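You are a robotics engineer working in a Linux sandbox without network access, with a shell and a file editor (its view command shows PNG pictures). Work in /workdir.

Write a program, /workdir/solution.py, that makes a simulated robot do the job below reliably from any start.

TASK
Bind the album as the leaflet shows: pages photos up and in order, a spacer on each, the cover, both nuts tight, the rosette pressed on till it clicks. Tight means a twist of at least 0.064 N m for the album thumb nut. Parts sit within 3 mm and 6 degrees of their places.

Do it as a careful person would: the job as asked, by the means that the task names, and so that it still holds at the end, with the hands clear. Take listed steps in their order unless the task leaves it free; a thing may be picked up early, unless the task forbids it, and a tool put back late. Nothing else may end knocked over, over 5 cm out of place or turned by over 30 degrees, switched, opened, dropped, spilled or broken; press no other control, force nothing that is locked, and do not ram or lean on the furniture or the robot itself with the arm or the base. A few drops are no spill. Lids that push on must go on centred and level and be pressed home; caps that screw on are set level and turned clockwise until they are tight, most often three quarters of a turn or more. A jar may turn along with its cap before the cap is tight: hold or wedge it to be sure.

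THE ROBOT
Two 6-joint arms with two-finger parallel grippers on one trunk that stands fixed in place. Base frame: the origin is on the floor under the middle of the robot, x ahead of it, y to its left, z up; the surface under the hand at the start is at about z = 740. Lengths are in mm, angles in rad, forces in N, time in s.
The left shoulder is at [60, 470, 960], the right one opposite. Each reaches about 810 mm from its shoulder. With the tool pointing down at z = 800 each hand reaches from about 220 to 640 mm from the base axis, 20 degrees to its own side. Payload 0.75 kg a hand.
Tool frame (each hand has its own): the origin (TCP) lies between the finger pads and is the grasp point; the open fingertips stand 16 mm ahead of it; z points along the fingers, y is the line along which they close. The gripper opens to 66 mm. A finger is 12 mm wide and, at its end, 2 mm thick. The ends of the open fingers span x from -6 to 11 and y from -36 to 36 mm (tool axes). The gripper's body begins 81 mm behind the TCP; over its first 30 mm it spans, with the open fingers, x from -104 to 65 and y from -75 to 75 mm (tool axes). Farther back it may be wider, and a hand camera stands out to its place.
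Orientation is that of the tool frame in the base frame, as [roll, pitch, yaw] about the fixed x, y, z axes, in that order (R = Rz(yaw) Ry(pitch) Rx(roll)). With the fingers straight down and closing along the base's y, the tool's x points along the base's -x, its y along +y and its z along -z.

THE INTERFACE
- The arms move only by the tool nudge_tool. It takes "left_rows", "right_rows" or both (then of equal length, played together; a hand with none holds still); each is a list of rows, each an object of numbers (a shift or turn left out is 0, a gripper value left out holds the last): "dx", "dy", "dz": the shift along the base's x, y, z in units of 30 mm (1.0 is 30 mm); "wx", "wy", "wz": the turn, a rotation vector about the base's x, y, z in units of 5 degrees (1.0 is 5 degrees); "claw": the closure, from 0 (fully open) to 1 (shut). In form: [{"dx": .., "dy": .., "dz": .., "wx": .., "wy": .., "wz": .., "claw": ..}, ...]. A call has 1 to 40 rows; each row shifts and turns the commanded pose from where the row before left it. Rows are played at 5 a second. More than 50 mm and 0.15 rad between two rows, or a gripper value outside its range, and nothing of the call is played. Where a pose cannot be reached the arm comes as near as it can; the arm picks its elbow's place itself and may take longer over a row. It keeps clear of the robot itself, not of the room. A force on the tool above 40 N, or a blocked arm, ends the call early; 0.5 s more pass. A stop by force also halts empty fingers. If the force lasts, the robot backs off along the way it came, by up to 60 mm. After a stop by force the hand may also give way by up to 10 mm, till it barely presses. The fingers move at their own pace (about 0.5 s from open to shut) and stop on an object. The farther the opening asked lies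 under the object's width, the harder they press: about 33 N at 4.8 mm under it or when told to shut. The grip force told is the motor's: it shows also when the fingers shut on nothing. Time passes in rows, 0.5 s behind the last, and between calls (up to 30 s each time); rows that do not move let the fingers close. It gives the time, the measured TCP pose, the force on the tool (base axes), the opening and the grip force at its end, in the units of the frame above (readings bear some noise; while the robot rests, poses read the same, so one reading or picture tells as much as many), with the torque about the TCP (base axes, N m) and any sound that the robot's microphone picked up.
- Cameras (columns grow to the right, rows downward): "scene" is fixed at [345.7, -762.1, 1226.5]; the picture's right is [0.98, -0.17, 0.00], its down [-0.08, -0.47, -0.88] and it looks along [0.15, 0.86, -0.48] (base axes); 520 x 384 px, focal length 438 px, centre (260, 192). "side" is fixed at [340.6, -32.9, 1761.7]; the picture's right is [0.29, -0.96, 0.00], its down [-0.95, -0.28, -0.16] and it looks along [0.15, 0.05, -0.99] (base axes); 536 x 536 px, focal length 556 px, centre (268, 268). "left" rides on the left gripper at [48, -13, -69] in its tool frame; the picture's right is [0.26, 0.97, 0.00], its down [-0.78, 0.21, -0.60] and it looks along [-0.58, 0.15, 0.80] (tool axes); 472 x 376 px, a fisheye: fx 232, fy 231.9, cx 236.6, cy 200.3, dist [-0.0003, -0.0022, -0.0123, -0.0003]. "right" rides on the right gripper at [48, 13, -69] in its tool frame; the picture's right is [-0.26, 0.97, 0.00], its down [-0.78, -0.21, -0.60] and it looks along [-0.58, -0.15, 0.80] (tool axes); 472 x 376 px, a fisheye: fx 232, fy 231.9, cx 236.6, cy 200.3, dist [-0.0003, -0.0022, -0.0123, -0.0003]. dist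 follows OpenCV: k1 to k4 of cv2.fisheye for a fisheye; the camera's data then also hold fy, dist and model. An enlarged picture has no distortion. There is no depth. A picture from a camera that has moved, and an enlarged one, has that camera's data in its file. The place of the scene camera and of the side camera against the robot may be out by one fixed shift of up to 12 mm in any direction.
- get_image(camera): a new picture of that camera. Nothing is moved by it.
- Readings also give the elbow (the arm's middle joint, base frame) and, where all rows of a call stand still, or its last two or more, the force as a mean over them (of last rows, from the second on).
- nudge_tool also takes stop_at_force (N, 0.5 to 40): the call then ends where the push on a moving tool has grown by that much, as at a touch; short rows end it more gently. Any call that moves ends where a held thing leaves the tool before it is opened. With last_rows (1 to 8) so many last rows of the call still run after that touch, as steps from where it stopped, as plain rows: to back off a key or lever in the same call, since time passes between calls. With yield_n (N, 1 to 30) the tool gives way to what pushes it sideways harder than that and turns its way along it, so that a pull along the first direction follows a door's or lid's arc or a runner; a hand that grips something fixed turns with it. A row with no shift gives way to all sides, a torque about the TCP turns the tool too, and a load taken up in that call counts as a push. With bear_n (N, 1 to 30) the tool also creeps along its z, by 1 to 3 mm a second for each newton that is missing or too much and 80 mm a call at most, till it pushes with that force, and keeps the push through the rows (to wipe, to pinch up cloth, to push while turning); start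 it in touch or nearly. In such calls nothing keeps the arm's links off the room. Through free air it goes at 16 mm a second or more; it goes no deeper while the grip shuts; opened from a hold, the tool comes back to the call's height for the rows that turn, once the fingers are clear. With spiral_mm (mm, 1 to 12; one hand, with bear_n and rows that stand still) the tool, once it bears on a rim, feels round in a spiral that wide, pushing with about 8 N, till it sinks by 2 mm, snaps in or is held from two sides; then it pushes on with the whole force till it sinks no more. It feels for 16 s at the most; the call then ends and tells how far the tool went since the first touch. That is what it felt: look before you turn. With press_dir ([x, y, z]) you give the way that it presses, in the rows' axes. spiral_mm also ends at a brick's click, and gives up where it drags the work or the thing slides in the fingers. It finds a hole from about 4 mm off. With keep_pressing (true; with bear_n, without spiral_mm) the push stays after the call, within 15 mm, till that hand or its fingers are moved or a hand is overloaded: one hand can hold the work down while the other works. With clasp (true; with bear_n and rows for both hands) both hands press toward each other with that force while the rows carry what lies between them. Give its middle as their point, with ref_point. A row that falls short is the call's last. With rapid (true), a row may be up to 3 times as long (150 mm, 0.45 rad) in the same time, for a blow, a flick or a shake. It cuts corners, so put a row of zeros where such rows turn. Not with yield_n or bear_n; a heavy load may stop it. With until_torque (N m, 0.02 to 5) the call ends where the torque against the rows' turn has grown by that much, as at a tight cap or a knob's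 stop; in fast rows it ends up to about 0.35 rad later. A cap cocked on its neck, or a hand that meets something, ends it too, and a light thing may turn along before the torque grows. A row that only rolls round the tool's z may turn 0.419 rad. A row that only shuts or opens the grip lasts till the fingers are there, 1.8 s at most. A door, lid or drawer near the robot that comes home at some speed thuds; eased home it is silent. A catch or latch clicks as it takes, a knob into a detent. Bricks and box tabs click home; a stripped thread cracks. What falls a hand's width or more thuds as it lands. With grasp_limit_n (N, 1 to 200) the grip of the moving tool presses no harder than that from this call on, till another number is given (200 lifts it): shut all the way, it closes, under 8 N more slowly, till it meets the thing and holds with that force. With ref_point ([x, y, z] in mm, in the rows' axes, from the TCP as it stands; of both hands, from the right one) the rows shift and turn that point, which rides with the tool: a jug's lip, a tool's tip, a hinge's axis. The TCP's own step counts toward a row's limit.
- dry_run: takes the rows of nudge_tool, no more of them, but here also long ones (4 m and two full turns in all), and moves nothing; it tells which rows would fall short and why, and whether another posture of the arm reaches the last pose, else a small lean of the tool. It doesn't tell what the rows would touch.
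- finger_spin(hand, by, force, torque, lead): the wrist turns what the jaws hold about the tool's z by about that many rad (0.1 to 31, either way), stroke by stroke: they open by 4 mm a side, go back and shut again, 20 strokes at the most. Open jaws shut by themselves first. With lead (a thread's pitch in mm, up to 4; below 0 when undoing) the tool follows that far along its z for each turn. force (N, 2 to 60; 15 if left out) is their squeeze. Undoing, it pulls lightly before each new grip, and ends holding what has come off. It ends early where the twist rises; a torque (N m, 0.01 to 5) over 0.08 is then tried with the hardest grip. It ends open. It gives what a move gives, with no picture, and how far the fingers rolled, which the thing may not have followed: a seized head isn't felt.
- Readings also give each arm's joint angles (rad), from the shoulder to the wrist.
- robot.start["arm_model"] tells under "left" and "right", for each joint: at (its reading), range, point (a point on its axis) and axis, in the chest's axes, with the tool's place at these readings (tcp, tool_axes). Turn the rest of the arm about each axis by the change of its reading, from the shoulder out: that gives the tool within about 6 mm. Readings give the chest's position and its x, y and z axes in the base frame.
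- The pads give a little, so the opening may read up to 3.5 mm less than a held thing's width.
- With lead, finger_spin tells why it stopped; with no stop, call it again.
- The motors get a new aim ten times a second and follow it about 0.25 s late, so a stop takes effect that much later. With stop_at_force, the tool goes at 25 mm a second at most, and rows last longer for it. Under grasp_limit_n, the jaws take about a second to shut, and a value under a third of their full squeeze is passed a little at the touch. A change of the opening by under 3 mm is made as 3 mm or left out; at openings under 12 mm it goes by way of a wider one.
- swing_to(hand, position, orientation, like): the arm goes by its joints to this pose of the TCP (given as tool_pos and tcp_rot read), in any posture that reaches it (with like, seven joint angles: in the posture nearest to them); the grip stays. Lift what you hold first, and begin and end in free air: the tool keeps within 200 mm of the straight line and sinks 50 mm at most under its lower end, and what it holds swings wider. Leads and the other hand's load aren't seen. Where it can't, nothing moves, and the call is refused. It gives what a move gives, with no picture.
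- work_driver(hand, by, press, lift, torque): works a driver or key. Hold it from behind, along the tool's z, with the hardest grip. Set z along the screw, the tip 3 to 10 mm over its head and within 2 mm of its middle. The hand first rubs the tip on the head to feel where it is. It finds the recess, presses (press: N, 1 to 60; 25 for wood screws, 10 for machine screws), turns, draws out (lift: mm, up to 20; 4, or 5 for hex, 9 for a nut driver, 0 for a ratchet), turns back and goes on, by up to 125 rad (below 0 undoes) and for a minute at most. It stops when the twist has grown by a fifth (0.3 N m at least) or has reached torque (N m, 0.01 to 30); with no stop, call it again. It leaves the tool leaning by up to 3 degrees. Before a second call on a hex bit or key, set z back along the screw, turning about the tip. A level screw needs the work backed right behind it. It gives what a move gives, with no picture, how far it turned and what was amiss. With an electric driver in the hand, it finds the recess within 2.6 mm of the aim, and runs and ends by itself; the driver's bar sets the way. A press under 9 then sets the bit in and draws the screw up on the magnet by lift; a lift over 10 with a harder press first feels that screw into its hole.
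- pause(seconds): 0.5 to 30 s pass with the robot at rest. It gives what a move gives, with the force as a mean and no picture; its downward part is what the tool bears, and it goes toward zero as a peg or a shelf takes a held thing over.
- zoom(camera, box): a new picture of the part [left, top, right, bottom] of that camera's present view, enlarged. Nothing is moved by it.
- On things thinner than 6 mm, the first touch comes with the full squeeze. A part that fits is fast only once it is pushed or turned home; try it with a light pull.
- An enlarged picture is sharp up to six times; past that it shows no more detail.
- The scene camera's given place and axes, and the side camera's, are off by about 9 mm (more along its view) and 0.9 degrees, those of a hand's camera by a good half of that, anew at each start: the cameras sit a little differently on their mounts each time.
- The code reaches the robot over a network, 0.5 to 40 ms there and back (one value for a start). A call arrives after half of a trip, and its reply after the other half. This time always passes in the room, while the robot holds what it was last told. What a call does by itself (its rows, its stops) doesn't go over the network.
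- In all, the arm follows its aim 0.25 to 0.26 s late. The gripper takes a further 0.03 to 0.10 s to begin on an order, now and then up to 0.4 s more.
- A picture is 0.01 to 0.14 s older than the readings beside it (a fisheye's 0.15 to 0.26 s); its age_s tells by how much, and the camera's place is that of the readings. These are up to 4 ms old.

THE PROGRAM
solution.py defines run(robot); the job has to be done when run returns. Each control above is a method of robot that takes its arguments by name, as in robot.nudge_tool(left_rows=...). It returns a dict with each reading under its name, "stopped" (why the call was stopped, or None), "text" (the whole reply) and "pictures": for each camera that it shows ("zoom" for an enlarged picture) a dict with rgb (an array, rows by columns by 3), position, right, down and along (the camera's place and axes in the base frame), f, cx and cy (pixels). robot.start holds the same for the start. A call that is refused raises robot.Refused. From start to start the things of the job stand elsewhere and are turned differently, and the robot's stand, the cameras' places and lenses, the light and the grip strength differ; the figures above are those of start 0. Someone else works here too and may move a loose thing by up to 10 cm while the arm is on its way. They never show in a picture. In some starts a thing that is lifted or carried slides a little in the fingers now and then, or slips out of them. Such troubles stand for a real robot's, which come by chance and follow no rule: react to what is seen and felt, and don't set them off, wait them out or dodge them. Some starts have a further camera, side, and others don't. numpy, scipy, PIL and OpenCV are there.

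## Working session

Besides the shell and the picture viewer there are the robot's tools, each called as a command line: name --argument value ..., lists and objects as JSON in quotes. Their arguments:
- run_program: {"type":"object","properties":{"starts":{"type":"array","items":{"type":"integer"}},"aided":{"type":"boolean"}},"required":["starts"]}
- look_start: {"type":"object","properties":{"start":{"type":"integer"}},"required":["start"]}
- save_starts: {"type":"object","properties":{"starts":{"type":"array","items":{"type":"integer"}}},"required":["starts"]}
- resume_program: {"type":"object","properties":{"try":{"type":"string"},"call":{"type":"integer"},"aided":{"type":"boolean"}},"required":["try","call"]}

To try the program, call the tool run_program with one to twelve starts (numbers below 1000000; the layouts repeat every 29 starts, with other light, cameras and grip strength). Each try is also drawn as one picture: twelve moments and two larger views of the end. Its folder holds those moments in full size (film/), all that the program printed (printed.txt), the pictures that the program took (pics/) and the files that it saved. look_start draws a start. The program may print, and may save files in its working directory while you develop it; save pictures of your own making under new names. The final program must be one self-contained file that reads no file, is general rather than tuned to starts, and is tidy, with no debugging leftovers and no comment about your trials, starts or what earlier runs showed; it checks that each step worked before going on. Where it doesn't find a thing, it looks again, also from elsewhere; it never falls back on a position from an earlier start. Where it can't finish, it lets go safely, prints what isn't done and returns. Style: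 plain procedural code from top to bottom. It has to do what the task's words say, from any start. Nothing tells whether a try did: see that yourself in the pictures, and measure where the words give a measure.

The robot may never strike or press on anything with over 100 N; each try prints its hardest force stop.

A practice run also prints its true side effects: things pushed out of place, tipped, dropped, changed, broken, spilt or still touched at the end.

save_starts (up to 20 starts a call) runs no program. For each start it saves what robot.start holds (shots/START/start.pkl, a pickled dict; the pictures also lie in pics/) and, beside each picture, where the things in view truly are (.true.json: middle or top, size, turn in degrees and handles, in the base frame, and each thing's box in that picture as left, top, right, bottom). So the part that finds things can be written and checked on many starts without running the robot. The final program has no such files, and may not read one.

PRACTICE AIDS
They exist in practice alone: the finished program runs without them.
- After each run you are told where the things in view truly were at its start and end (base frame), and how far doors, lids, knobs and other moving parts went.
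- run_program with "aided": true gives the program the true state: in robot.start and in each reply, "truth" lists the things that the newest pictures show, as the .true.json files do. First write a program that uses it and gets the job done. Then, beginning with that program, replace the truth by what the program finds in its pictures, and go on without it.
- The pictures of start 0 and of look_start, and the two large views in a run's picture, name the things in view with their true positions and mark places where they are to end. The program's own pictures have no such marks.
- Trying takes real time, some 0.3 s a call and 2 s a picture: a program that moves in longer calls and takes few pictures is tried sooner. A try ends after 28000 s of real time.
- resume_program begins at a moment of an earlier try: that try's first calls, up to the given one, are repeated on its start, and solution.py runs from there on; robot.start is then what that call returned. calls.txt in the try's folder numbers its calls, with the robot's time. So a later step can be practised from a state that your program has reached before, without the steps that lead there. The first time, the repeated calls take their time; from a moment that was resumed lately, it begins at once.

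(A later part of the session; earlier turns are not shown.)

```bash
cd /workdir && ls && wc -l a_core.py b_see.py c_plan.py d_work.py dbg.py && cat build.sh && cat a_core.py
```

```text
__pycache__
a_core.py
a_core_v1.py
a_core_v4.py
a_core_v5.py
arms.pkl
b_see.py
b_see_v3.py
b_see_v4.py
b_see_v5.py
base0.py
build.sh
c_plan.py
c_plan_v4.py
c_plan_v5.py
d_work.py
d_work_v1.py
d_work_v2.py
d_work_v3.py
d_work_v4.py
d_work_v5.py
dbg.py
e1.py
e2.py
e3.py
e4.py
exp.py
exp0.py
holds.pkl
jj.py
kin.py
lib.py
m.py
mont.py
pics
plot.py
res.py
rr.py
runs
seats.pkl
shots
sol_keep.py
solution.py
st.py
start0
summ.py
t1.py
t10.py
t11.py
t12.py
t13.py
t14.py
t15.py
t16.py
t17.py
t18.py
t19.pkl
t19.py
t2.py
t20.py
t21.py
t22.py
t23.py
t24.py
t25.py
t26.py
t27.py
t28.py
t29.py
t3.pkl
t3.py
t30.py
t31.py
t32.py
t33.py
t34.py
t35.py
t36.py
t37.py
t38.py
t39.py
t4.py
t40.py
t41.py
t42.py
t43.py
t44.py
t45.py
t46.py
t47.py
t48.py
t49.pkl
t49.py
t5.py
t50.py
t51.py
t52.py
t53.py
t54.py
t55.py
t56.py
t57.py
t58.py
t59.py
t6.py
t60.py
t61.py
t62.py
t63.py
t64.py
t64b.py
t65.py
t66.py
t67.py
t68.py
t7.py
t8.py
t9.py
tplan.py
v
vis0.py
vis1.py
vv.py
  604 a_core.py
  224 b_see.py
  255 c_plan.py
  753 d_work.py
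  106 dbg.py
 1942 total
#!/bin/bash
cat "$@" dbg.py > solution.py; python3 -m py_compile solution.py
import functools
import itertools
from types import SimpleNamespace

import cv2
import numpy as np
from scipy import ndimage, optimize, stats
from scipy.spatial.transform import Rotation

BOARD_HALF = np.array([160.0, 380.0])
BOARD_HEIGHT = 746.0
TABLE = -6.0
ASKEW = -2.0
GRID = 25.4
BROWN = np.array([115.0, 83.0, 56.0])
UP = np.array([0.0, 0.0, 1.0])
TURNING = [0, 1, 3, 4, 5, 6]
SAG = np.array([0, 23, 10, 0, 0, 0]) / 1000
BAND = np.array([2.5, 15, 8, 3, 3, 3]) / 1000
RUN_UP = np.array([5, 20, 18, 12, 12, 12]) / 1000
STIFFNESS = np.array([43, 265, 227, 10, 70, 10])
SAFE = 64.0
PIXEL = 2.0
HANDOVER = 6.0
POST_X, POST_Y, POST_TOP = 40.0, 20.0, 38.0
LEDGE = 30.0
STUD_Y = -8.5
PITCH = 0.8
TIGHT = 0.064
LEANS = (0, 10, 18, 25, 31, 36, 39, 42, 44)
PAGE_ORDER = ("red", "cream", "green", "pink", "blue")

world = SimpleNamespace(robot=None, arms={}, things=[], fixtures=[], album=None, stack=3.0,
                        snapped=False, view=None, in_hand=None)


class Trouble(Exception):
    """Something that the program cannot put right."""


# ---------------------------------------------------------------- geometry

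def rot(vector):
    return cv2.Rodrigues(np.array(vector, float))[0]


def frame(axes, place):
    pose = np.eye(4)
    pose[:3, :3], pose[:3, 3] = axes, place
    return pose


def flat(x, y, z, yaw=0.0):
    return frame(rot([0, 0, yaw]), [x, y, z])


def inv(pose):
    return frame(pose[:3, :3].T, -pose[:3, :3].T @ pose[:3, 3])


def apply(pose, points):
    return np.asarray(points, float) @ pose[:3, :3].T + pose[:3, 3]


def gap(start, end):
    """Shift and rotation vector that lead from one pose to another."""
    return np.r_[end[:3, 3] - start[:3, 3], Rotation.from_matrix(end[:3, :3] @ start[:3, :3].T).as_rotvec()]


def shifted(pose, step):
    return frame(rot(step[3:]) @ pose[:3, :3], pose[:3, 3] + step[:3])


def raised(pose, height):
    return frame(pose[:3, :3], pose[:3, 3] + height * UP)


def heading(pose):
    return np.arctan2(pose[1, 0], pose[0, 0])


def wrap(angle):
    return (angle + np.pi) % (2 * np.pi) - np.pi


def leaning(place, yaw, lean):
    """Tool pose with the fingers pointing down and, by lean degrees, toward yaw; the camera is on top."""
    return frame(rot([0, 0, yaw]) @ rot([0, -np.radians(lean), 0]) @ np.diag([1.0, -1.0, -1.0]), place)


def angle_about(axis, u, v):
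    return np.arctan2(np.linalg.det([axis, u, v]), u @ v - (axis @ u) * (axis @ v))


# -------------------------------------------------------------- kinematics

def forward(arm, q):
    pose = np.eye(4)
    for axis, point, turn in zip(arm.axes, arm.points, q - arm.at):
        axes = rot(axis * turn)
        pose = pose @ frame(axes, point - axes @ point)
    return pose @ arm.home


def inverse(arm, pose):
    """Joint angles for a pose as the motors read it, elbow up; the arm stretches toward what is too far."""
    axes, (shoulder, elbow, wrist) = arm.axes, arm.points[[1, 2, 4]]
    motion = pose @ inv(arm.home)
    goal, upper, fore = apply(motion, wrist) - shoulder, shoulder - elbow, wrist - elbow
    bend = angle_about(axes[2], fore, upper)
    cosine = (upper @ upper + fore @ fore - goal @ goal) / 2 / np.linalg.norm(upper) / np.linalg.norm(fore)
    d = np.zeros(6)
    d[2] = bend - np.sign(bend) * np.arccos(np.clip(cosine, -1, 1))
    d[0] = angle_about(axes[0], wrist - shoulder, goal)
    d[1] = angle_about(axes[1], rot(axes[2] * d[2]) @ fore - upper, goal @ rot(axes[0] * d[0]))
    rest = (rot(axes[0] * d[0]) @ rot(axes[1] * d[1]) @ rot(axes[2] * d[2])).T @ motion[:3, :3]
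    bend = angle_about(axes[4], axes[5], axes[3])
    d[4] = bend - np.sign(bend) * np.arccos(np.clip(axes[3] @ rest @ axes[5], -1, 1))
    d[3] = angle_about(axes[3], rot(axes[4] * d[4]) @ axes[5], rest @ axes[5])
    d[5] = angle_about(axes[5], axes[4], (rot(axes[3] * d[3]) @ rot(axes[4] * d[4])).T @ rest @ axes[4])
    return wrap(arm.at + d)


def tip_pose(arm, q=None, calib=None):
    """True pose of the point between the fingertips, in the board's frame."""
    q, calib = arm.q if q is None else q, arm.calib if calib is None else calib
    return frame(rot(calib[3:6]), calib[:3]) @ forward(arm, q + calib[6:12]) @ flat(*calib[12:])


def joints_for(arm, tip):
    calib = arm.calib
    return inverse(arm, inv(frame(rot(calib[3:6]), calib[:3])) @ tip @ flat(*-calib[12:])) - calib[6:12]


def read_pose(reply, name):
    return frame(Rotation.from_euler('xyz', reply[name + '_tcp_rot']).as_matrix(), reply[name + '_tool_pos'])


def note(reply):
    """Takes both arms' state from a reply; joint and tool readings are merged."""
    for name, arm in world.arms.items():
        q = np.array(reply[name + '_joint angles'])[TURNING]
        pose, weight = forward(arm, q), np.repeat([1 / 0.2, 1 / 0.0007], 3)
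        slope = np.array([gap(pose, forward(arm, q + 1e-3 * e)) * weight / 1e-3 for e in np.eye(6)])
        arm.q = q + np.linalg.solve(slope @ slope.T + np.eye(6) / 0.0007 ** 2,
                                    slope @ (gap(pose, read_pose(reply, name)) * weight))
        arm.opening = reply[name + '_opening']
    world.snapped |= any(line.startswith('heard') and ('snap' in line or 'click' in line)
                         for line in reply.get('text', '').splitlines())
    return reply


def make_arm(start, name):
    model = start['arm_model'][name]
    chest = frame(np.array(start['chest axes']).T, start['chest position'])
    axes = np.array(model['axis'])[TURNING] @ chest[:3, :3].T
    tool = Rotation.from_matrix(np.array(model['tool_axes']).T).as_matrix()
    return SimpleNamespace(
        name=name, side=1 if name == 'left' else -1, axes=axes / np.linalg.norm(axes, axis=1)[:, None],
        points=apply(chest, np.array(model['point'])[TURNING]), at=np.array(model['at'])[TURNING],
        limits=np.array(model['range'])[TURNING], home=chest @ frame(tool, model['tcp']),
        calib=np.r_[0, 0, -BOARD_HEIGHT, np.zeros(9), 1, 0, 14.5],
        spread=np.diag(np.r_[60, 60, 5, 0.004, 0.004, 0.1, 0.001, [0.03] * 5, 2, 1, 2] ** 2),
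        felt=[(np.full(6, 9), np.full(6, way), SAG - way * BAND) for way in (1, -1)],
        q=None, aim=None, sure=False, parked=False, held=None, taken=None, hold=None, opening=None, mount=None, seen_at=None, gain=np.ones(3))


# ------------------------------------------------------------------ motion

def play(arm, aims, openings, **options):
    """Sends the motors through a list of joint aims, one a row. A stop leaves their aim unknown."""
    rows, pose = [], forward(arm, arm.aim)
    for aim, opening in zip(aims, openings):
        aim = np.clip(aim, arm.limits[:, 0] + 0.01, arm.limits[:, 1] - 0.01)
        step, pose = gap(pose, forward(arm, aim)), forward(arm, aim)
        count = int(max(np.linalg.norm(step[:3]) / 48, np.linalg.norm(step[3:]) / 0.145)) + 1
        values = (np.r_[step[:3] / 30, np.degrees(step[3:]) / 5] / count).tolist()
        values += [] if opening is None else [float(1 - opening / 66)]
        rows += [dict(zip(('dx', 'dy', 'dz', 'wx', 'wy', 'wz', 'claw'), values))] * count
    for first in range(0, len(rows), 40):
        reply = note(world.robot.nudge_tool(**{arm.name + '_rows': rows[first:first + 40]}, yield_n=30, **options))
        arm.aim, arm.sure = aim, arm.sure and not reply['stopped']
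        if reply['stopped']:
            arm.aim = arm.q - hang(arm, arm.q)[0]
            break
    return reply


def hang(arm, q):
    """How far each joint sags from its aim, and its dead band, as felt in postures like this one."""
    postures, ways, lags = np.array(arm.felt).transpose(1, 0, 2)
    weight = abs(ways) * (0.03 + np.exp(-((postures - q)[:, :3] ** 2).sum(1, keepdims=True) / 0.1))
    ahead, back = ((weight * lags * side).sum(0) / (weight * side).sum(0) for side in (ways > 0, ways < 0))
    return (ahead + back) / 2, np.maximum(back - ahead, 0) / 2


def spaced(arm, path, pace, turn=0.09):
    """Postures along a path of postures, about pace mm apart, with a gentle start and end."""
    poses = [forward(arm, q) for q in path]
    steps = [gap(a, b) for a, b in zip(poses, poses[1:])]
    length = [max(np.linalg.norm(s[:3]) / pace, np.linalg.norm(s[3:]) / turn, abs(d).max() / turn / 2, 1e-6)
              for s, d in zip(steps, np.diff(path, axis=0))]
    marks = np.r_[0, np.cumsum(length)]
    share = np.linspace(0, 1, int(marks[-1] * 1.5) + 3)[1:]
    share = share * share * (3 - 2 * share)
    return list(np.array([np.interp(share * marks[-1], marks, joint) for joint in np.transpose(path)]).T)


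def aims_for(arm, postures):
    """Motor aims that make up for sag and friction along postures, and the way each joint last went."""
    aims, way, last = [], np.zeros(6), arm.q
    for q in postures:
        moved = abs(q - last) > 0.0015
        way, last = np.where(moved, np.sign(q - last), way), np.where(moved, q, last)
        sag, band = hang(arm, q)
        aims.append(q - sag + way * band)
    return aims, way


def follow(arm, postures, free=True, opening=None, after=0, **options):
    """Goes through postures and ends with the joints at ease. In free air it learns how they hang."""
    aims, way = aims_for(arm, postures)
    start, end = arm.q, postures[-1]
    openings = [None] * after + [opening] * (len(aims) + 3 - after)
    reply = play(arm, aims + [aims[-1]] * 2 + [end - hang(arm, end)[0]], openings, **options)
    if free and arm.sure:
        moved = np.ptp([start] + postures, axis=0) > 0.004
        arm.felt.append((arm.q, way * moved * (aims[-1] < arm.limits[:, 1] - 0.01), arm.q - aims[-1]))
    return reply


def swing(arm, q):
    """Goes to a posture through free air; this also makes the motors' aim known."""
    pose = forward(arm, q)
    try:
        reply = note(world.robot.swing_to(
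            hand=arm.name, position=pose[:3, 3].tolist(), like=np.insert(q, 2, 0).tolist(),
            orientation=Rotation.from_matrix(pose[:3, :3]).as_euler('xyz').tolist()))
    except world.robot.Refused as e:
        print('  REFUSED', e)
        return
    arm.aim, arm.sure = q, not reply['stopped']


def line(arm, start, goal):
    """Postures along a short straight move. The elbow's friction costs most, so the others stand in for it."""
    here, path, others = tip_pose(arm, start), [start], np.delete(np.eye(6), 2, 0)
    weight = np.repeat([10, 200], 3)
    for share in np.linspace(0, 1, 5)[1:]:
        q, target = path[-1], shifted(here, gap(here, goal) * share)
        for _ in range(2):
            pose = tip_pose(arm, q)
            slope = np.array([gap(pose, tip_pose(arm, q + 1e-3 * e)) * weight / 1e-3 for e in others])
            q = q + np.linalg.solve(slope @ slope.T + 400 * np.eye(5), slope @ (gap(pose, target) * weight)) @ others
        path.append(q)
    if np.linalg.norm(gap(tip_pose(arm, q), goal)[3:]) > 0.025:
        return [start] + [joints_for(arm, shifted(here, gap(here, goal) * share)) for share in (0.25, 0.5, 0.75, 1)]
    return path


def glide(arm, goal, pace=5, **options):
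    """A short straight move of the fingertips."""
    return follow(arm, spaced(arm, line(arm, arm.q, goal), pace), **options)


def wriggling(arm, path, pace=0.35):
    """Postures that creep along a path while the tool sways by a millimetre, so that holes find their posts."""
    postures = np.array(spaced(arm, path, pace))
    phase = 2 * np.pi * np.arange(len(postures))[::-1]
    return list(postures + np.outer(np.sin(phase / 9), [0.0022, 0, 0, 0, 0, 0])
                + np.outer(np.sin(phase / 6), [0, 0, 0, 0, 0.007, 0]))


def wriggle(arm, goal, pace=0.35):
    follow(arm, wriggling(arm, line(arm, arm.q, goal), pace), free=False)


def come_down(arm, goal, bias=0, depth=0, sway=False):
    """Comes down on a pose with all joints on the move, which repeats best, and goes depth mm on.

    Returns the bias on the joints that would have met the pose."""
    onward = line(arm, joints_for(arm, goal), raised(goal, -max(depth, 8)))
    start = onward[0] - np.where(onward[-1] - onward[0] < -0.002, -RUN_UP, RUN_UP)
    postures = spaced(arm, [arm.q, start + bias], 8)
    if sway:
        postures += spaced(arm, np.array([start] + onward[:2]) + bias, 4) + wriggling(arm, np.array(onward[1:]) + bias)
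    else:
        postures += spaced(arm, np.array([start] + onward[:5 if depth else 1]) + bias, 4)
    follow(arm, postures, free=False)
    return bias + onward[0] - arm.q


def crossing(arm, start, end, heights):
    """Postures that lead by the joints from one to another, with the fingertips at these heights."""
    path = np.linspace(start, end, len(heights))
    for q, height in zip(path, heights):
        for _ in range(2):
            z = tip_pose(arm, q)[2, 3]
            q[1] += 0.01 * (height - z) / (tip_pose(arm, q + [0, 0.01, 0, 0, 0, 0])[2, 3] - z)
    return list(path)


def travel(arm, goal, height=SAFE, opening=None):
    """Rises to a safe height, crosses over and comes down on a pose. A load is carried low, in case it falls."""
    if not arm.sure:
        here = tip_pose(arm)
        follow(arm, spaced(arm, line(arm, arm.q, raised(here, max(height + 30 - here[2, 3], 0))), 12))
        swing(arm, arm.q)
    here, end = tip_pose(arm), joints_for(arm, goal)
    if arm.held is None:
        heights, pace = np.linspace(max(height, here[2, 3]), max(height, goal[2, 3] + 8), 12), 36
    else:
        heights, pace = carrying_heights(arm, crossing(arm, arm.q, end, np.full(12, 40))), 26
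        heights[0], heights[-1] = max(heights[0], here[2, 3]), max(heights[-1], goal[2, 3] + 8)
    lift = line(arm, arm.q, raised(here, heights[0] - here[2, 3]))
    drop = line(arm, end, raised(goal, heights[-1] - goal[2, 3]))[::-1]
    rise = spaced(arm, lift, 12) if heights[0] > here[2, 3] + 3 else []
    follow(arm, rise + spaced(arm, crossing(arm, lift[-1], drop[0], heights), pace, 0.12) + spaced(arm, drop, 12),
           opening=opening, after=len(rise))
< truncated lines 453-459 >
...nudge_tool(**{arm.name + '_rows': [{'claw': claw}, {}]}, grasp_limit_n=limit))


def feel_friction(arm):
    """Feels each joint's dead band by coming to one posture from both sides."""
    middle = arm.q
    for way in (1, -1, 1, -1):
        far = middle - way * np.array([12, 45, -30, 15, 15, 15]) / 1000
        follow(arm, spaced(arm, [arm.q, far], 25) + spaced(arm, [far, middle], 10))


# ----------------------------------------------------------------- cameras

def given_pose(picture):
    axes = np.array([picture['right'], picture['down'], picture['along']]).T
    return frame(Rotation.from_matrix(axes).as_matrix(), picture['position'])


def project(picture, points):
    """Pixels of points given in the camera's frame."""
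    off_axis = np.hypot(points[..., 0], points[..., 1]) + 1e-9
    angle = np.arctan2(off_axis, points[..., 2])
    if 'dist' in picture:
        radius = angle * np.polyval(np.r_[picture['dist'][::-1], 1], angle ** 2)
    else:
        radius = np.tan(angle)
    scale = np.where(angle < 1.06, radius, 50) / off_axis
    return np.stack([picture['f'] * scale * points[..., 0] + picture['cx'] - 0.5,
                     picture.get('fy', picture['f']) * scale * points[..., 1] + picture['cy'] - 0.5], -1)


def rays(picture, pixels):
    """Directions, in the camera's frame, of fisheye pixels."""
    plane = (pixels + 0.5 - [picture['cx'], picture['cy']]) / [picture['f'], picture['fy']]
    radius = np.linalg.norm(plane, axis=-1, keepdims=True) + 1e-9
    angle = radius
    for _ in range(4):
        angle = radius / np.polyval(np.r_[picture['dist'][::-1], 1], angle ** 2)
    return np.concatenate([plane / radius * np.sin(angle), np.cos(angle)], -1)


def sample(image, picture, pose, points):
    """Image values at points of a thing whose pose in the camera's frame is given; NaN out of view."""
    pixels = project(picture, apply(pose, points)).astype(np.float32).reshape(len(points), -1, 2)
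    values = cv2.remap(image, pixels[..., 0], pixels[..., 1], cv2.INTER_CUBIC,
                       borderMode=cv2.BORDER_CONSTANT, borderValue=[np.nan] * 4)
    return values.reshape(points.shape[:-1] + image.shape[2:])


def profiles(image, picture, pose, points, along, across, offsets, width):
    """Image values on short lines across an edge, each averaged along the edge."""
    spots = (points[:, None, None] + across[:, None, None] * offsets[:, None, None]
             + along[:, None, None] * np.linspace(-width, width, 7)[:, None])
    return sample(image, picture, pose, spots).mean(2)


def peaks(scores, offsets):
    """Place and height of each row's highest peak; no height where it lies at the row's end."""
    scores = np.nan_to_num(scores)
    index, rows = np.clip(scores.argmax(1), 1, len(offsets) - 2), np.arange(len(scores))
    a, b, c = scores[rows, index - 1], scores[rows, index], scores[rows, index + 1]
    shift = np.clip(0.5 * (a - c) / np.minimum(a - 2 * b + c, -1e-9), -1, 1)
    return offsets[index] + shift * (offsets[1] - offsets[0]), b * (b >= a) * (b >= c)


def fit_lines(picture, pose_of, prior, spread, guess, points, along, found, noise):
    """Adjusts parameters till a model's edges pass through the points found on them.

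    Returns the parameters, their covariance and each point's miss in pixels."""
    pixels = project(picture, apply(pose_of(guess), found))
    weight, steps = np.linalg.inv(spread), np.sqrt(np.diag(spread)) * 1e-3
    for _ in range(5):
        pose = pose_of(guess)
        model = project(picture, apply(pose, points))
        normal = (project(picture, apply(pose, points + 0.3 * along)) - model)[:, ::-1] * [1, -1]
        normal /= np.linalg.norm(normal, axis=1, keepdims=True) + 1e-9
        miss = ((pixels - model) * normal).sum(1)
        slope = np.array([((project(picture, apply(pose_of(guess + step), points)) - model) * normal).sum(1)
                          for step in np.diag(steps)]) / steps[:, None]
        scale = max(noise, 1.5 * np.median(abs(miss)))
        trust = slope / (scale * (1 + (miss / scale) ** 2)) ** 2
        information = trust @ slope.T + weight
        guess = guess + np.linalg.solve(information, trust @ miss + weight @ (prior - guess))
    return guess, np.linalg.inv(information), miss


def segments(*lines):
    """Points, about so many mm apart, and directions along (start, end, spacing) lines."""
    points, along = [], []
    for start, end, spacing in lines:
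        run = np.subtract(end, start, dtype=float)
        count = max(1, round(np.linalg.norm(run) / spacing))
        points += [start + run * (k + 0.5) / count for k in range(count)]
        along += [run / np.linalg.norm(run)] * count
    return np.array(points), np.array(along)


# ------------------------------------------------------------- calibration

def calibrate_mount(arm):
    """Finds where the hand's camera sits, from the open fingers' outline against the bare table."""
    picture = world.robot.zoom(camera=arm.name, box=[120, 80, 360, 272])['pictures']['zoom']
    nominal = inv(forward(arm, arm.q) @ flat(*arm.calib[12:])) @ given_pose(picture)
    lines = []
    for side in (1, -1):
        a, b, c, d, e = (np.array([[11.0, 12.3, -27.4], [4.9, 1.45, 0], [4.9, 0.15, 0], [-4.9, 0.05, 0],
                                   [-14.2, 2.55, -27.4]]) + [0, arm.opening / 2, 0]) * [1, side, 1]
        lines += [(*pair[::side], 1.5) for pair in ((a, b), (c, d), (d, e))]
    points, along = segments(*lines)
    grey = picture['rgb'].astype(np.float32).mean(2)
    grey /= np.percentile(grey, 75)
    across = np.cross(points - nominal[:3, 3], along)
    across /= np.linalg.norm(across, axis=1, keepdims=True)
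    shifts = np.mgrid[-16:17:2, -16:17:2, -16:17:2].reshape(3, -1).T
    outside, inside = (sample(np.minimum(grey, 0.6), picture, inv(nominal), points + across * d - shifts[:, None])
                       for d in (1.2, -1.2))
    shift = np.r_[shifts[np.nan_to_num(outside - inside).sum(1).argmax()], 0, 0, 0]
    spread = np.diag(np.repeat([6.0, 0.008], 3) ** 2)
    for reach in (3, 1.5, 1):
        offsets = np.linspace(-reach, reach, 31)
        values = profiles(grey, picture, inv(shifted(nominal, shift)), points, along, across, offsets, 0.4)
        offset, height = peaks(np.gradient(values, axis=1), offsets)
        ok = height > 0.02
        if ok.sum() < 30:
            return False
        shift, _, miss = fit_lines(picture, lambda s: inv(shifted(nominal, s)), np.zeros(6), spread, shift,
                                   points[ok], along[ok], (points + across * offset[:, None])[ok], 0.5)
    arm.mount = shifted(nominal, shift)
    print('mount', arm.name, shift.round(3), (abs(miss) < 1).sum(), len(points), np.median(abs(miss)))
    return (abs(miss) < 1).sum() > 0.7 * len(points)


def board_in_camera(arm, calib=None):
    return inv(tip_pose(arm, calib=calib) @ arm.mount)


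def find_board(arm):
    """From high up, fits the board's outline; the board's frame is then the frame of all poses."""
    picture = world.robot.get_image(camera=arm.name)['pictures'][arm.name]
    rgb = cv2.GaussianBlur(picture['rgb'].astype(np.float32), (0, 0), 0.8) + 1
    bright = rgb.min(2)
    rgb /= np.median(rgb[(bright > np.percentile(bright, 75)) & (bright < np.percentile(bright, 92))], axis=0)
    red, green, blue = rgb.transpose(2, 0, 1)
    brown = (red > 1.12 * green) & (red < 1.7 * green) & (green > 1.1 * blue) & (green < 1.8 * blue) & (red > 0.2)
    labels, count = ndimage.label(ndimage.binary_opening(brown, iterations=2))
    if not count:
        return False
    board = labels == np.bincount(labels[brown & (labels > 0)]).argmax()
    arm.gain = (BROWN / np.median(picture['rgb'][board], axis=0)).astype(np.float32)
    rim = ndimage.binary_dilation(board) & ~ndimage.binary_fill_holes(board)
    hull = cv2.fillConvexPoly(np.zeros(rim.shape, np.uint8), cv2.convexHull(cv2.findNonZero(board.astype(np.uint8))), 1)
    rim &= ndimage.maximum_filter(blue * (hull == 0), 7) > 0.5
    if rim.sum() < 200:
        return False
    directions = rays(picture, np.argwhere(rim)[:, ::-1])

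    def on_board(calib):
        camera = inv(board_in_camera(arm, calib))
        ways = directions @ camera[:3, :3].T
        return camera[:2, 3] - ways[:, :2] * camera[2, 3] / np.minimum(ways[:, 2:], -0.1)

    start, sigma = arm.calib.copy(), np.sqrt(np.diag(arm.spread))
    corners = cv2.boxPoints(cv2.minAreaRect(on_board(start).astype(np.float32)))
    short = min(corners[1] - corners[0], corners[2] - corners[1], key=np.linalg.norm)
    base = inv(flat(*corners.mean(0), 0, np.arctan(short[1] / short[0]))) @ frame(rot(start[3:6]), start[:3])
    start[:6] = gap(np.eye(4), base)
    fit = optimize.least_squares(
        lambda d: np.r_[(abs(on_board(start + d * sigma)) - BOARD_HALF).max(1) / 3, d], np.zeros(15), loss='soft_l1')
    arm.calib = start + fit.x * sigma
    print('board', arm.name, rim.sum(), np.median(abs(fit.fun)), arm.calib.round(3))
    if not locate(arm, picture).locked:
        return False
    print('rim', np.percentile(abs((abs(on_board(arm.calib)) - BOARD_HALF).max(1)), [50, 75, 90]))
    return np.percentile(abs((abs(on_board(arm.calib)) - BOARD_HALF).max(1)), 88) < 10


def grid_lines():
    lines = [([i * GRID, (j + 0.1) * GRID, 0], [i * GRID, (j + 0.9) * GRID, 0], 10)
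             for i in range(-6, 7) for j in range(-14, 14)]
    lines += [([(i + 0.1) * GRID, j * GRID, 0], [(i + 0.9) * GRID, j * GRID, 0], 10)
              for i in range(-6, 6) for j in range(-14, 15)]
    return segments(*lines)


GRID_POINTS, GRID_ALONG = grid_lines()


def finger_points(opening, depths):
    """Corners of the two fingers' cross-sections at these depths behind their tips."""
    d = np.array(depths, float)[:, None]
    corners = np.stack([[4.9, 4.9, -4.9, -4.9] + d * [0.22, 0.22, -0.34, -0.34],
                        [0, 1.5, 1.5, 0] + d * [0.05, 0.4, 0.4, 0.08] + opening / 2, -d * [1, 1, 1, 1]], -1)
    return [corners.reshape(-1, 3) * [1, side, 1] for side in (1, -1)]


def without_fingers(arm, picture, rgb):
    """The picture with NaN where the fingers hide the view."""
    hidden = np.zeros(rgb.shape[:2], np.uint8)
    for finger in finger_points(arm.opening, np.arange(0, 81, 10)):
        pixels = project(picture, apply(inv(arm.mount), finger)).round().astype(np.int32)
        for first in range(0, len(pixels) - 4, 4):
            cv2.fillConvexPoly(hidden, cv2.convexHull(pixels[first:first + 8]), 1)
    return np.where(ndimage.binary_dilation(hidden, iterations=2)[..., None], np.nan, rgb).astype(np.float32)


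def outline_shift(picture, pose, bare, white):
    """How far from its expected place the board shows, by where its bare top meets the white table."""
    corners = np.array([[1, 1, 0], [-1, 1, 0], [-1, -1, 0], [1, -1, 0], [1, 1, 0]]) * np.r_[BOARD_HALF, 0]
    points, along = segments(*[(a, b, 12) for a, b in zip(corners, corners[1:])])
    shifts, out = np.mgrid[-32:33:2, -32:33:2, 0:1].reshape(3, -1).T, 4 * np.cross(along, UP)
    inside, outside = (sample(image.astype(np.float32), picture, pose, points + step + shifts[:, None])
                       for image, step in ((bare, -out), (white, out)))
    return shifts[(np.nansum(inside * outside, 1) - 0.1 * np.linalg.norm(shifts, axis=1)).argmax()]


def locate(arm, picture):
    """Corrects the arm's calibration by the grid on the board; gives the picture with its true pose."""
    rgb = picture['rgb'].astype(np.float32)
    soft = cv2.GaussianBlur(rgb, (0, 0), 0.8) + 1
    pose = board_in_camera(arm)
    ratio = np.log(soft * arm.gain / BROWN)
    level = ratio.mean(2)
    bare = (abs(ratio - level[..., None]).max(2) < 0.13) & (level > -0.8) & (level < 0.4)
    ridges = np.clip(cv2.GaussianBlur(level, (0, 0), 0.3) - cv2.GaussianBlur(level, (0, 0), 2.2), -0.1, 0.1)
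    ridges = (ridges * ndimage.binary_erosion(bare, iterations=2)).astype(np.float32)
    moved = 0 if arm.seen_at is None else np.linalg.norm(arm.q - arm.seen_at)
    spread = arm.spread + np.diag(np.r_[0.2, 0.2, 0.1, 0, 0, 0.0005, [0.0005 + 0.004 * moved] * 6, 0, 0, 0] ** 2)
    calib, locked = arm.calib.copy(), False
    if tip_pose(arm)[2, 3] > 80:
        calib[:3] -= outline_shift(picture, pose, bare, ratio[..., 2] > 0.8)
    across, pose = np.cross(UP, GRID_ALONG), board_in_camera(arm, calib)
    pixels = project(picture, apply(pose, GRID_POINTS))
    sharp = np.linalg.norm(project(picture, apply(pose, GRID_POINTS + across)) - pixels, axis=1) > 0.45
    shown = sharp & (pixels > 3).all(1) & (pixels < np.array(rgb.shape[1::-1]) - 4).all(1)
    points, along, across = GRID_POINTS[shown], GRID_ALONG[shown], across[shown]
    for reach in (12, 6, 3, 1.5) if len(points) > 30 else ():
        offsets = np.linspace(-reach, reach, int(reach * 6) + 5)
        offset, height = peaks(profiles(ridges, picture, board_in_camera(arm, calib), points, along, across,
                                        offsets, 3), offsets)
        ok, locked = height > 0.006, False
        ways, shifts = along[ok, :2] > 0.5, (across * offset[:, None])[ok]
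        if ways.sum(0).min() < 12:
            break
        common = np.array([np.median(shifts[ways[:, 1], 0]), np.median(shifts[ways[:, 0], 1]), 0])
        calib[:3] -= common
        calib, after, miss = fit_lines(picture, lambda c: board_in_camera(arm, c), arm.calib, spread, calib,
                                       points[ok], along[ok], points[ok] + shifts - common, 0.4)
        good = abs(miss) < 0.4
        locked = (ways[good].sum(0) > np.maximum(0.55 * ways.sum(0), 12)).all()
    if locked:
        if np.linalg.norm(gap(tip_pose(arm), tip_pose(arm, calib=calib))[:3]) > 4: print('  locate', arm.name, good.sum(), good.mean().round(2), np.median(abs(miss)).round(2), (gap(tip_pose(arm), tip_pose(arm, calib=calib)) * [1, 1, 1, 1000, 1000, 1000]).round(1))
        arm.calib, arm.spread, arm.seen_at = calib, after, arm.q
    else:
        print('  NOLOCK', arm.name)
    return SimpleNamespace(picture=picture, rgb=without_fingers(arm, picture, rgb * arm.gain),
                           board=board_in_camera(arm), tip=tip_pose(arm), locked=locked)


def look(arm):
    return locate(arm, world.robot.get_image(camera=arm.name)['pictures'][arm.name])


def set_up(arm):
    """Turns the hand camera-side up and calibrates it on the fingers and on the board."""
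    for x, y in ((270, 190), (230, 280), (250, 110)):
        swing(arm, joints_for(arm, leaning([x, arm.side * y, 110], 0, 30)))
        grip(arm, 66)
        if calibrate_mount(arm):
            break
    else:
        raise Trouble('the fingers of the %s hand could not be made out' % arm.name)
    base = arm.calib
    for x, y in ((420, 100), (380, 180), (470, 40)):
        arm.calib = base
        swing(arm, joints_for(arm, leaning([x, arm.side * y, 190], 0, 33)))
        note(world.robot.pause(seconds=0.5))
        if find_board(arm):
            return feel_friction(arm)
    raise Trouble('the board could not be found')
```

```bash
cd /workdir && cat c_plan.py
```

```text
# ---------------------------------------------------------------- planning

def base_pose(arm):
    """Pose of the robot's base in the board's frame."""
    return frame(rot(arm.calib[3:6]), arm.calib[:3])


def floor_under(place, margin=-1):
    """Height of the album, widened by a margin, the board or the table, whichever lies under a place."""
    if world.album is not None and (abs(apply(inv(world.album), place)[:2]) < KINDS['back cover'].half + margin).all():
        return world.stack
    return ground_under(place)


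def obstacles(but):
    """Boxes (poses, half sizes, tops) round all that is known to be there, but for one thing."""
    boxes = world.fixtures + [(np.eye(4), BOARD_HALF, 0), (np.eye(4), 9 * BOARD_HALF, TABLE)]
    boxes += [(thing.pose @ flat(*middle, 0), half, thing.pose[2, 3] + top) for thing in world.things
              if thing is not but and thing.pose is not None for middle, half, top in thing.kind.blocks]
    poses, halves, tops = zip(*boxes)
    return np.array([inv(pose) for pose in poses]), np.array(halves), np.array(tops)


def depths_in(points, boxes):
    """For each box and point: how far the point is inside the box's sides, and how far under its top."""
    poses, halves, tops = boxes
    local = points @ poses[:, :2, :3].transpose(0, 2, 1) + poses[:, None, :2, 3]
    inside = halves[:, None] - abs(local)
    return np.minimum(inside[..., 0], inside[..., 1]), tops[:, None] - points[:, 2]


def intrusion(points, boxes, margin):
    """How deep points reach into the boxes, widened by a margin."""
    inside, under = depths_in(points, boxes)
    return max(np.minimum(inside + margin, 3 * under).max(), 0)


def shortfall(points, boxes, margin):
    """How far points have to rise to be above the boxes, widened by a margin."""
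    inside, under = depths_in(points, boxes)
    return under[inside > -margin].max()


@functools.cache
def hand_points(opening):
    """Points all over the fingers and the gripper's body."""
    corners = np.reshape(finger_points(opening, [0, 4, 8, 13, 19, 26, 34, 43, 53, 65, 80]), (-1, 4, 3))
    body = [[x, y, -95] for x in range(-104, 66, 13) for y in (-22, -11, 0, 11, 22)] + [[-20, 75, -95], [-20, -75, -95]]
    return np.concatenate([np.linspace(corners[:, :2], corners[:, :1:-1], 5).reshape(-1, 3), body])


def crowding(arm, tip, opening, boxes):
    """What speaks against a pose for how deep the hand would reach into things. Off the board's sides is a wall."""
    points = apply(tip, hand_points(opening))
    free = np.maximum(BOARD_HALF + (10, 60), abs(tip[:2, 3]) + 26)
    beyond = np.max([points[:, 0] - free[0], abs(points[:, 1]) - free[1], base_pose(arm)[0, 3] + 200 - points[:, 0]], 0)
    return max(intrusion(points, boxes, 4), np.minimum(beyond, 92 - points[:, 2]).max()) ** 2 / 2


def strain(arm, tip):
    """How awkward a pose is for an arm; infinite where the arm cannot take it."""
    q = joints_for(arm, tip)
    room = np.minimum(q - arm.limits[:, 0], arm.limits[:, 1] - q)
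    if room[1] < 0.025 or room[2] < 0.2 or room[[3, 5]].min() < 0.1 or q[4] < 0.1:
        return np.inf
    return (max(0.2 - room[1], 0) / 0.08) ** 2 + (max(0.35 - q[4], 0) / 0.12) ** 2 + (q[5] > 0)


def effort(arm, tip, opening, boxes):
    cost = strain(arm, tip)
    return cost if cost == np.inf else cost + crowding(arm, tip, opening, boxes)


def cheapest(options):
    """Of some tuples, the one that begins with the least cost."""
    return min(options, key=lambda option: option[0])


def carrying_heights(arm, path):
    """Heights of the fingertips along a path of postures at which hand and load pass over everything."""
    load = apply(arm.held, underside(world.in_hand.kind))
    points, boxes = np.concatenate([hand_points(round(arm.opening)), load]), obstacles(world.in_hand)
    heights = [tip[2, 3] + shortfall(apply(tip, points), boxes, 22) + 12 for tip in (tip_pose(arm, q) for q in path)]
    return np.maximum(ndimage.maximum_filter1d(heights, 3), 18)


def round_grasp(post, yaw, lean):
    """Where the fingertips go to turn a nut on a post."""
    dip = 4.9 * np.sin(np.radians(lean))
    return flat(*post[:2], POST_TOP - 2.5, yaw) @ leaning([1.2 * dip, 0, dip], 0, lean)


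def stroke_yaws(arm, post, lean):
    """The longest clockwise run of yaws, up to a quarter turn, through which a hand can go round a post."""
    best, run = [], []
    for yaw in np.radians(np.arange(141, -142, -3)):
        run = run + [yaw] if strain(arm, round_grasp(post, yaw, lean)) < 4.6 else []
        best = max(best, run, key=len)
    return best[max(len(best) - 31, 0) // 2:][:31]


def opening_for(kind):
    return min(2 * kind.half[1] + (14 if kind.round else 10), 66)


def grasp_level(kind, pose, hold):
    """How far above a thing's underside the fingertips end: as deep as the hold asks and the floor allows."""
    if kind.round:
        return -hold.depth
    fingers = apply(pose, [[hold.offset, side * (kind.half[1] + out), 0] for side in (1, -1) for out in (1, 6)])
    return max(-hold.depth, *((floor_under(place) + 0.3 - place[2]) / pose[2, 2] for place in fingers))


def grasp_pose(kind, pose, hold, short=0):
    """Where the fingertips take a thing that lies at a pose, or so many mm short of that."""
    dip = 4.9 * np.sin(np.radians(hold.lean))
    return pose @ leaning([hold.offset + 0.6 * dip * kind.round, 0, grasp_level(kind, pose, hold) + dip + short],
                          hold.turn, hold.lean)


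def holds(kind):
    """The ways to hold a kind of thing, each with what speaks against it."""
    fair = kind.half[0] / 7 if kind.round else 22
    return [SimpleNamespace(lean=lean, offset=offset, turn=turn, depth=depth,
                            cost=((lean - 31) / 14) ** 2 + (max(lean - 37, 0) / 4) ** 2 + (offset / fair) ** 2
                            + 1.5 * (depth != kind.depths[0]))
            for lean in LEANS for offset in kind.offsets for depth in kind.depths
            for turn in ((0, np.pi) if kind.turns == 1 else (0,))]


def hindrance(arm, kind, pose, hold, boxes):
    """What stands in the fingers' way, and how little of a thing's edge they would get."""
    bite = kind.thick - grasp_level(kind, pose, hold)
    return crowding(arm, grasp_pose(kind, pose, hold), opening_for(kind), boxes) + (max(1.5 - bite, 0) / 0.4) ** 2


def best_turn(arm, kind, pose, hold, boxes=None):
    """Of the poses in which a thing looks the same, the easiest for a hold: (cost, pose)."""
    options = []
    for yaw in np.arange(kind.turns) * 2 * np.pi / kind.turns:
        turned = pose @ flat(0, 0, 0, yaw)
        tip = grasp_pose(kind, turned, hold)
        cost = strain(arm, tip) + 0.2 * abs(heading(tip))
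        options.append((cost + hindrance(arm, kind, turned, hold, boxes) if boxes and cost < np.inf else cost, turned))
    return cheapest(options)


def ways_to_take(kind, pose, boxes):
    """All ways to take a thing that lies at a pose: (cost, arm, hold, its pose for that hold)."""
    return [(hold.cost + cost, arm, hold, turned) for arm in world.arms.values() for hold in holds(kind)
            for cost, turned in [best_turn(arm, kind, pose, hold, boxes)]]


def free_spots(kind, boxes):
    """Bare places between the arms where a thing can be put down flat."""
    base, edge, spots = base_pose(world.arms['left']), -BOARD_HALF[0], []
    for yaw in (0,) if kind.round else (0, -0.45, 0.45, -0.9, 0.9):
        length = abs(apply(flat(0, 0, 0, yaw), underside(kind))[:, 0]).max()
        for x in edge + np.array([35, 65, 95, 130, -length - 12, -length - 40]):
            for y in base[1, 3] + np.arange(-120, 121, 12 if yaw == 0 and not kind.round else 24):
                spot = flat(x, y, 0 if x > edge else TABLE, yaw)
                if intrusion(apply(spot, underside(kind)), boxes, 9) < 0.1:
                    spots.append(spot)
    return spots


def plan(thing, cost_at_goal, set_down):
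    """Chooses the arm and the hold for a thing, and a spot to leave it at where one arm cannot do all.

    cost_at_goal(arm, hold) tells how awkward the work with it would be. Returns (cost, arm, hold, pose, spot)."""
    kind, boxes = thing.kind, obstacles(thing)
    takes = ways_to_take(kind, thing.pose, boxes)
    gives = [np.inf if kind.round and hold.offset else cost_at_goal(arm, hold) for _, arm, hold, _ in takes]
    best = cheapest((take[0] + give + 100 * set_down, *take[1:], None) for take, give in zip(takes, gives))
    if best[0] > HANDOVER:
        firsts = sorted(takes, key=lambda take: take[0])[:4]
        seconds = sorted(((give + take[2].cost, *take[1:3]) for take, give in zip(takes, gives)),
                         key=lambda second: second[0])[:4]
        for spot in free_spots(kind, boxes):
            later = HANDOVER + (spot[2, 3] < 0) + min(cost + best_turn(arm, kind, spot, hold, boxes)[0]
                                                      for cost, arm, hold in seconds)
            for cost, arm, hold, pose in firsts:
                if cost + later < best[0]:
                    put, turned = best_turn(arm, kind, spot, hold, boxes)
                    best = cheapest([best, (cost + later + put, arm, hold, pose, turned)])
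    print('  plan', thing.name, round(best[0], 1), best[1].name, list(vars(best[2]).values())[:4], np.degrees(heading(best[3])).round(), None if best[4] is None else (best[4][:3, 3].round(), np.degrees(heading(best[4])).round()), 'hind', round(hindrance(best[1], kind, best[3], best[2], boxes), 1))
    return best


def easiest_spot(arm, thing, hold, tilts):
    """Of the free spots and some ways to leave a thing over them, the easiest for an arm: (cost, pose)."""
    boxes = obstacles(thing)
    poses = [spot @ tilt for spot in free_spots(KINDS[thing.name], boxes) for tilt in tilts]
    tips = [grasp_pose(thing.kind, pose, hold) for pose in poses]
    return cheapest((effort(arm, tip, opening_for(thing.kind), boxes), pose) for tip, pose in zip(tips, poses))


def plan_pinch(thing):
    """Chooses how to take a steeply leaning part by its faces, and where to leave it: (cost, arm, grasp, spot).

    The grasp is the tool's pose in the part's frame. The part still leans at the spot, and keels over there."""
    kind, boxes, up, steep = thing.kind, obstacles(thing), np.sign(thing.pose[2, 1]), np.radians(52)
    rim = frame(rot([-up * np.pi / 2, 0, 0]), [0, up * (kind.half[1] - 12), kind.thick / 2])
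    grasps = [rim @ leaning([x, 0, 0], turn, lean) for x in (0, -18, 18) for turn in (0, np.pi) for lean in LEANS]
    takes = sorted(((effort(arm, thing.pose @ grasp, 24, boxes) + abs(grasp[0, 3]) / 18, arm, grasp)
                    for arm in world.arms.values() for grasp in grasps), key=lambda take: take[0])[:4]
    tilt = frame(rot([up * steep, 0, 0]), kind.half[1] * np.array([0, up * (np.cos(steep) - 1), np.sin(steep)]) + 3 * UP)
    spots = [spot @ flat(0, 0, 0, yaw) @ tilt for spot in free_spots(kind, boxes) for yaw in (0, np.pi)]
    return cheapest((cost + effort(arm, spot @ grasp, 30, boxes) + np.linalg.norm(gap(thing.pose, spot)[:3]) / 100,
                     arm, grasp, spot) for cost, arm, grasp in takes for spot in spots)


def plan_stroke(thing, edge, way, length, boxes):
    """The easiest level stroke of the fingertips that shoves the middle of an edge along a way.

    Two tips side by side steer better than shut ones. Returns (cost, arm, opening, start, end)."""
    top, options = apply(thing.pose, underside(thing.kind))[:, 2].max() + thing.kind.thick, [(np.inf,)]
    hands = [(np.arctan2(way[1], way[0]) + turn, thing.kind.half[1], 0) for turn in (0, np.pi)]
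    hands += [(yaw, 0, length / 30) for yaw in np.radians(np.arange(-135, 136, 15))]
    for arm, lean, (yaw, opening, cost) in itertools.product(world.arms.values(), (10, 25, 36, 42), hands):
        tip = leaning(np.r_[edge[:2], floor_under(edge) + 2], yaw, lean)
        points = apply(tip, hand_points(opening))
        start = flat(*-way * (((points[points[:, 2] < top + 6] - edge) @ way).max(initial=0) + 5)) @ tip
        run = np.linspace(0, length + 5, length // 8 + 2)[:, None] * way
        cost += max(strain(arm, flat(*step) @ start) for step in run[[0, len(run) // 2, -1]])
        if cost < min(option[0] for option in options):
            swept = (apply(start, hand_points(opening)) + run[:, None]).reshape(-1, 3)
            start = raised(start, shortfall(swept, boxes, 3) + 0.3)
            above = apply(start, hand_points(opening))[:, 2].min() - edge[2] - thing.kind.thick
            cost += (max(above + 1.4, 0) / 0.4) ** 2 + crowding(arm, flat(*run[-1]) @ start, opening, boxes)
            options.append((cost, arm, opening, start, flat(*run[-1]) @ start))
    return cheapest(options)


def plan_shove(thing):
    """Chooses a stroke that shoves a thing to where it is easier to take: (cost, arm, opening, start, end)."""
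    kind, boxes, best = thing.kind, obstacles(thing), (np.inf,)
    body = apply(thing.pose, underside(kind)) + 4 * UP
    for out in np.array([[1, 0, 0], [-1, 0, 0], [0, 1, 0], [0, -1, 0]]):
        way, size = thing.pose[:3, :3] @ out * [1, 1, 0], kind.half @ abs(out[:2])
        way, edge = way / np.linalg.norm(way), apply(thing.pose, -size * out)
        for length in (12, 24, 40, 60, 85, 110, 135):
            blocked = intrusion(body + way * length, boxes, 0) > intrusion(body, boxes, 0) + 1.5
            if blocked or length / 25 > best[0]:
                break
            level = flat(*(edge + way * (size + length))[:2], 0, heading(thing.pose))
            height = shortfall(apply(level, underside(kind)), boxes, 1)
            cost = length / 25 + min(height - shortfall(level[None, :3, 3], boxes, -3), 12) / 1.5
            stroke = plan_stroke(thing, edge, way, length, boxes) if cost < best[0] else (np.inf,)
            if cost + stroke[0] < best[0]:
                cost += stroke[0] + min(cheapest(ways_to_take(kind, raised(level, height), boxes))[0], 25)
                best = cheapest([best, (cost, *stroke[1:])])
    return best
```

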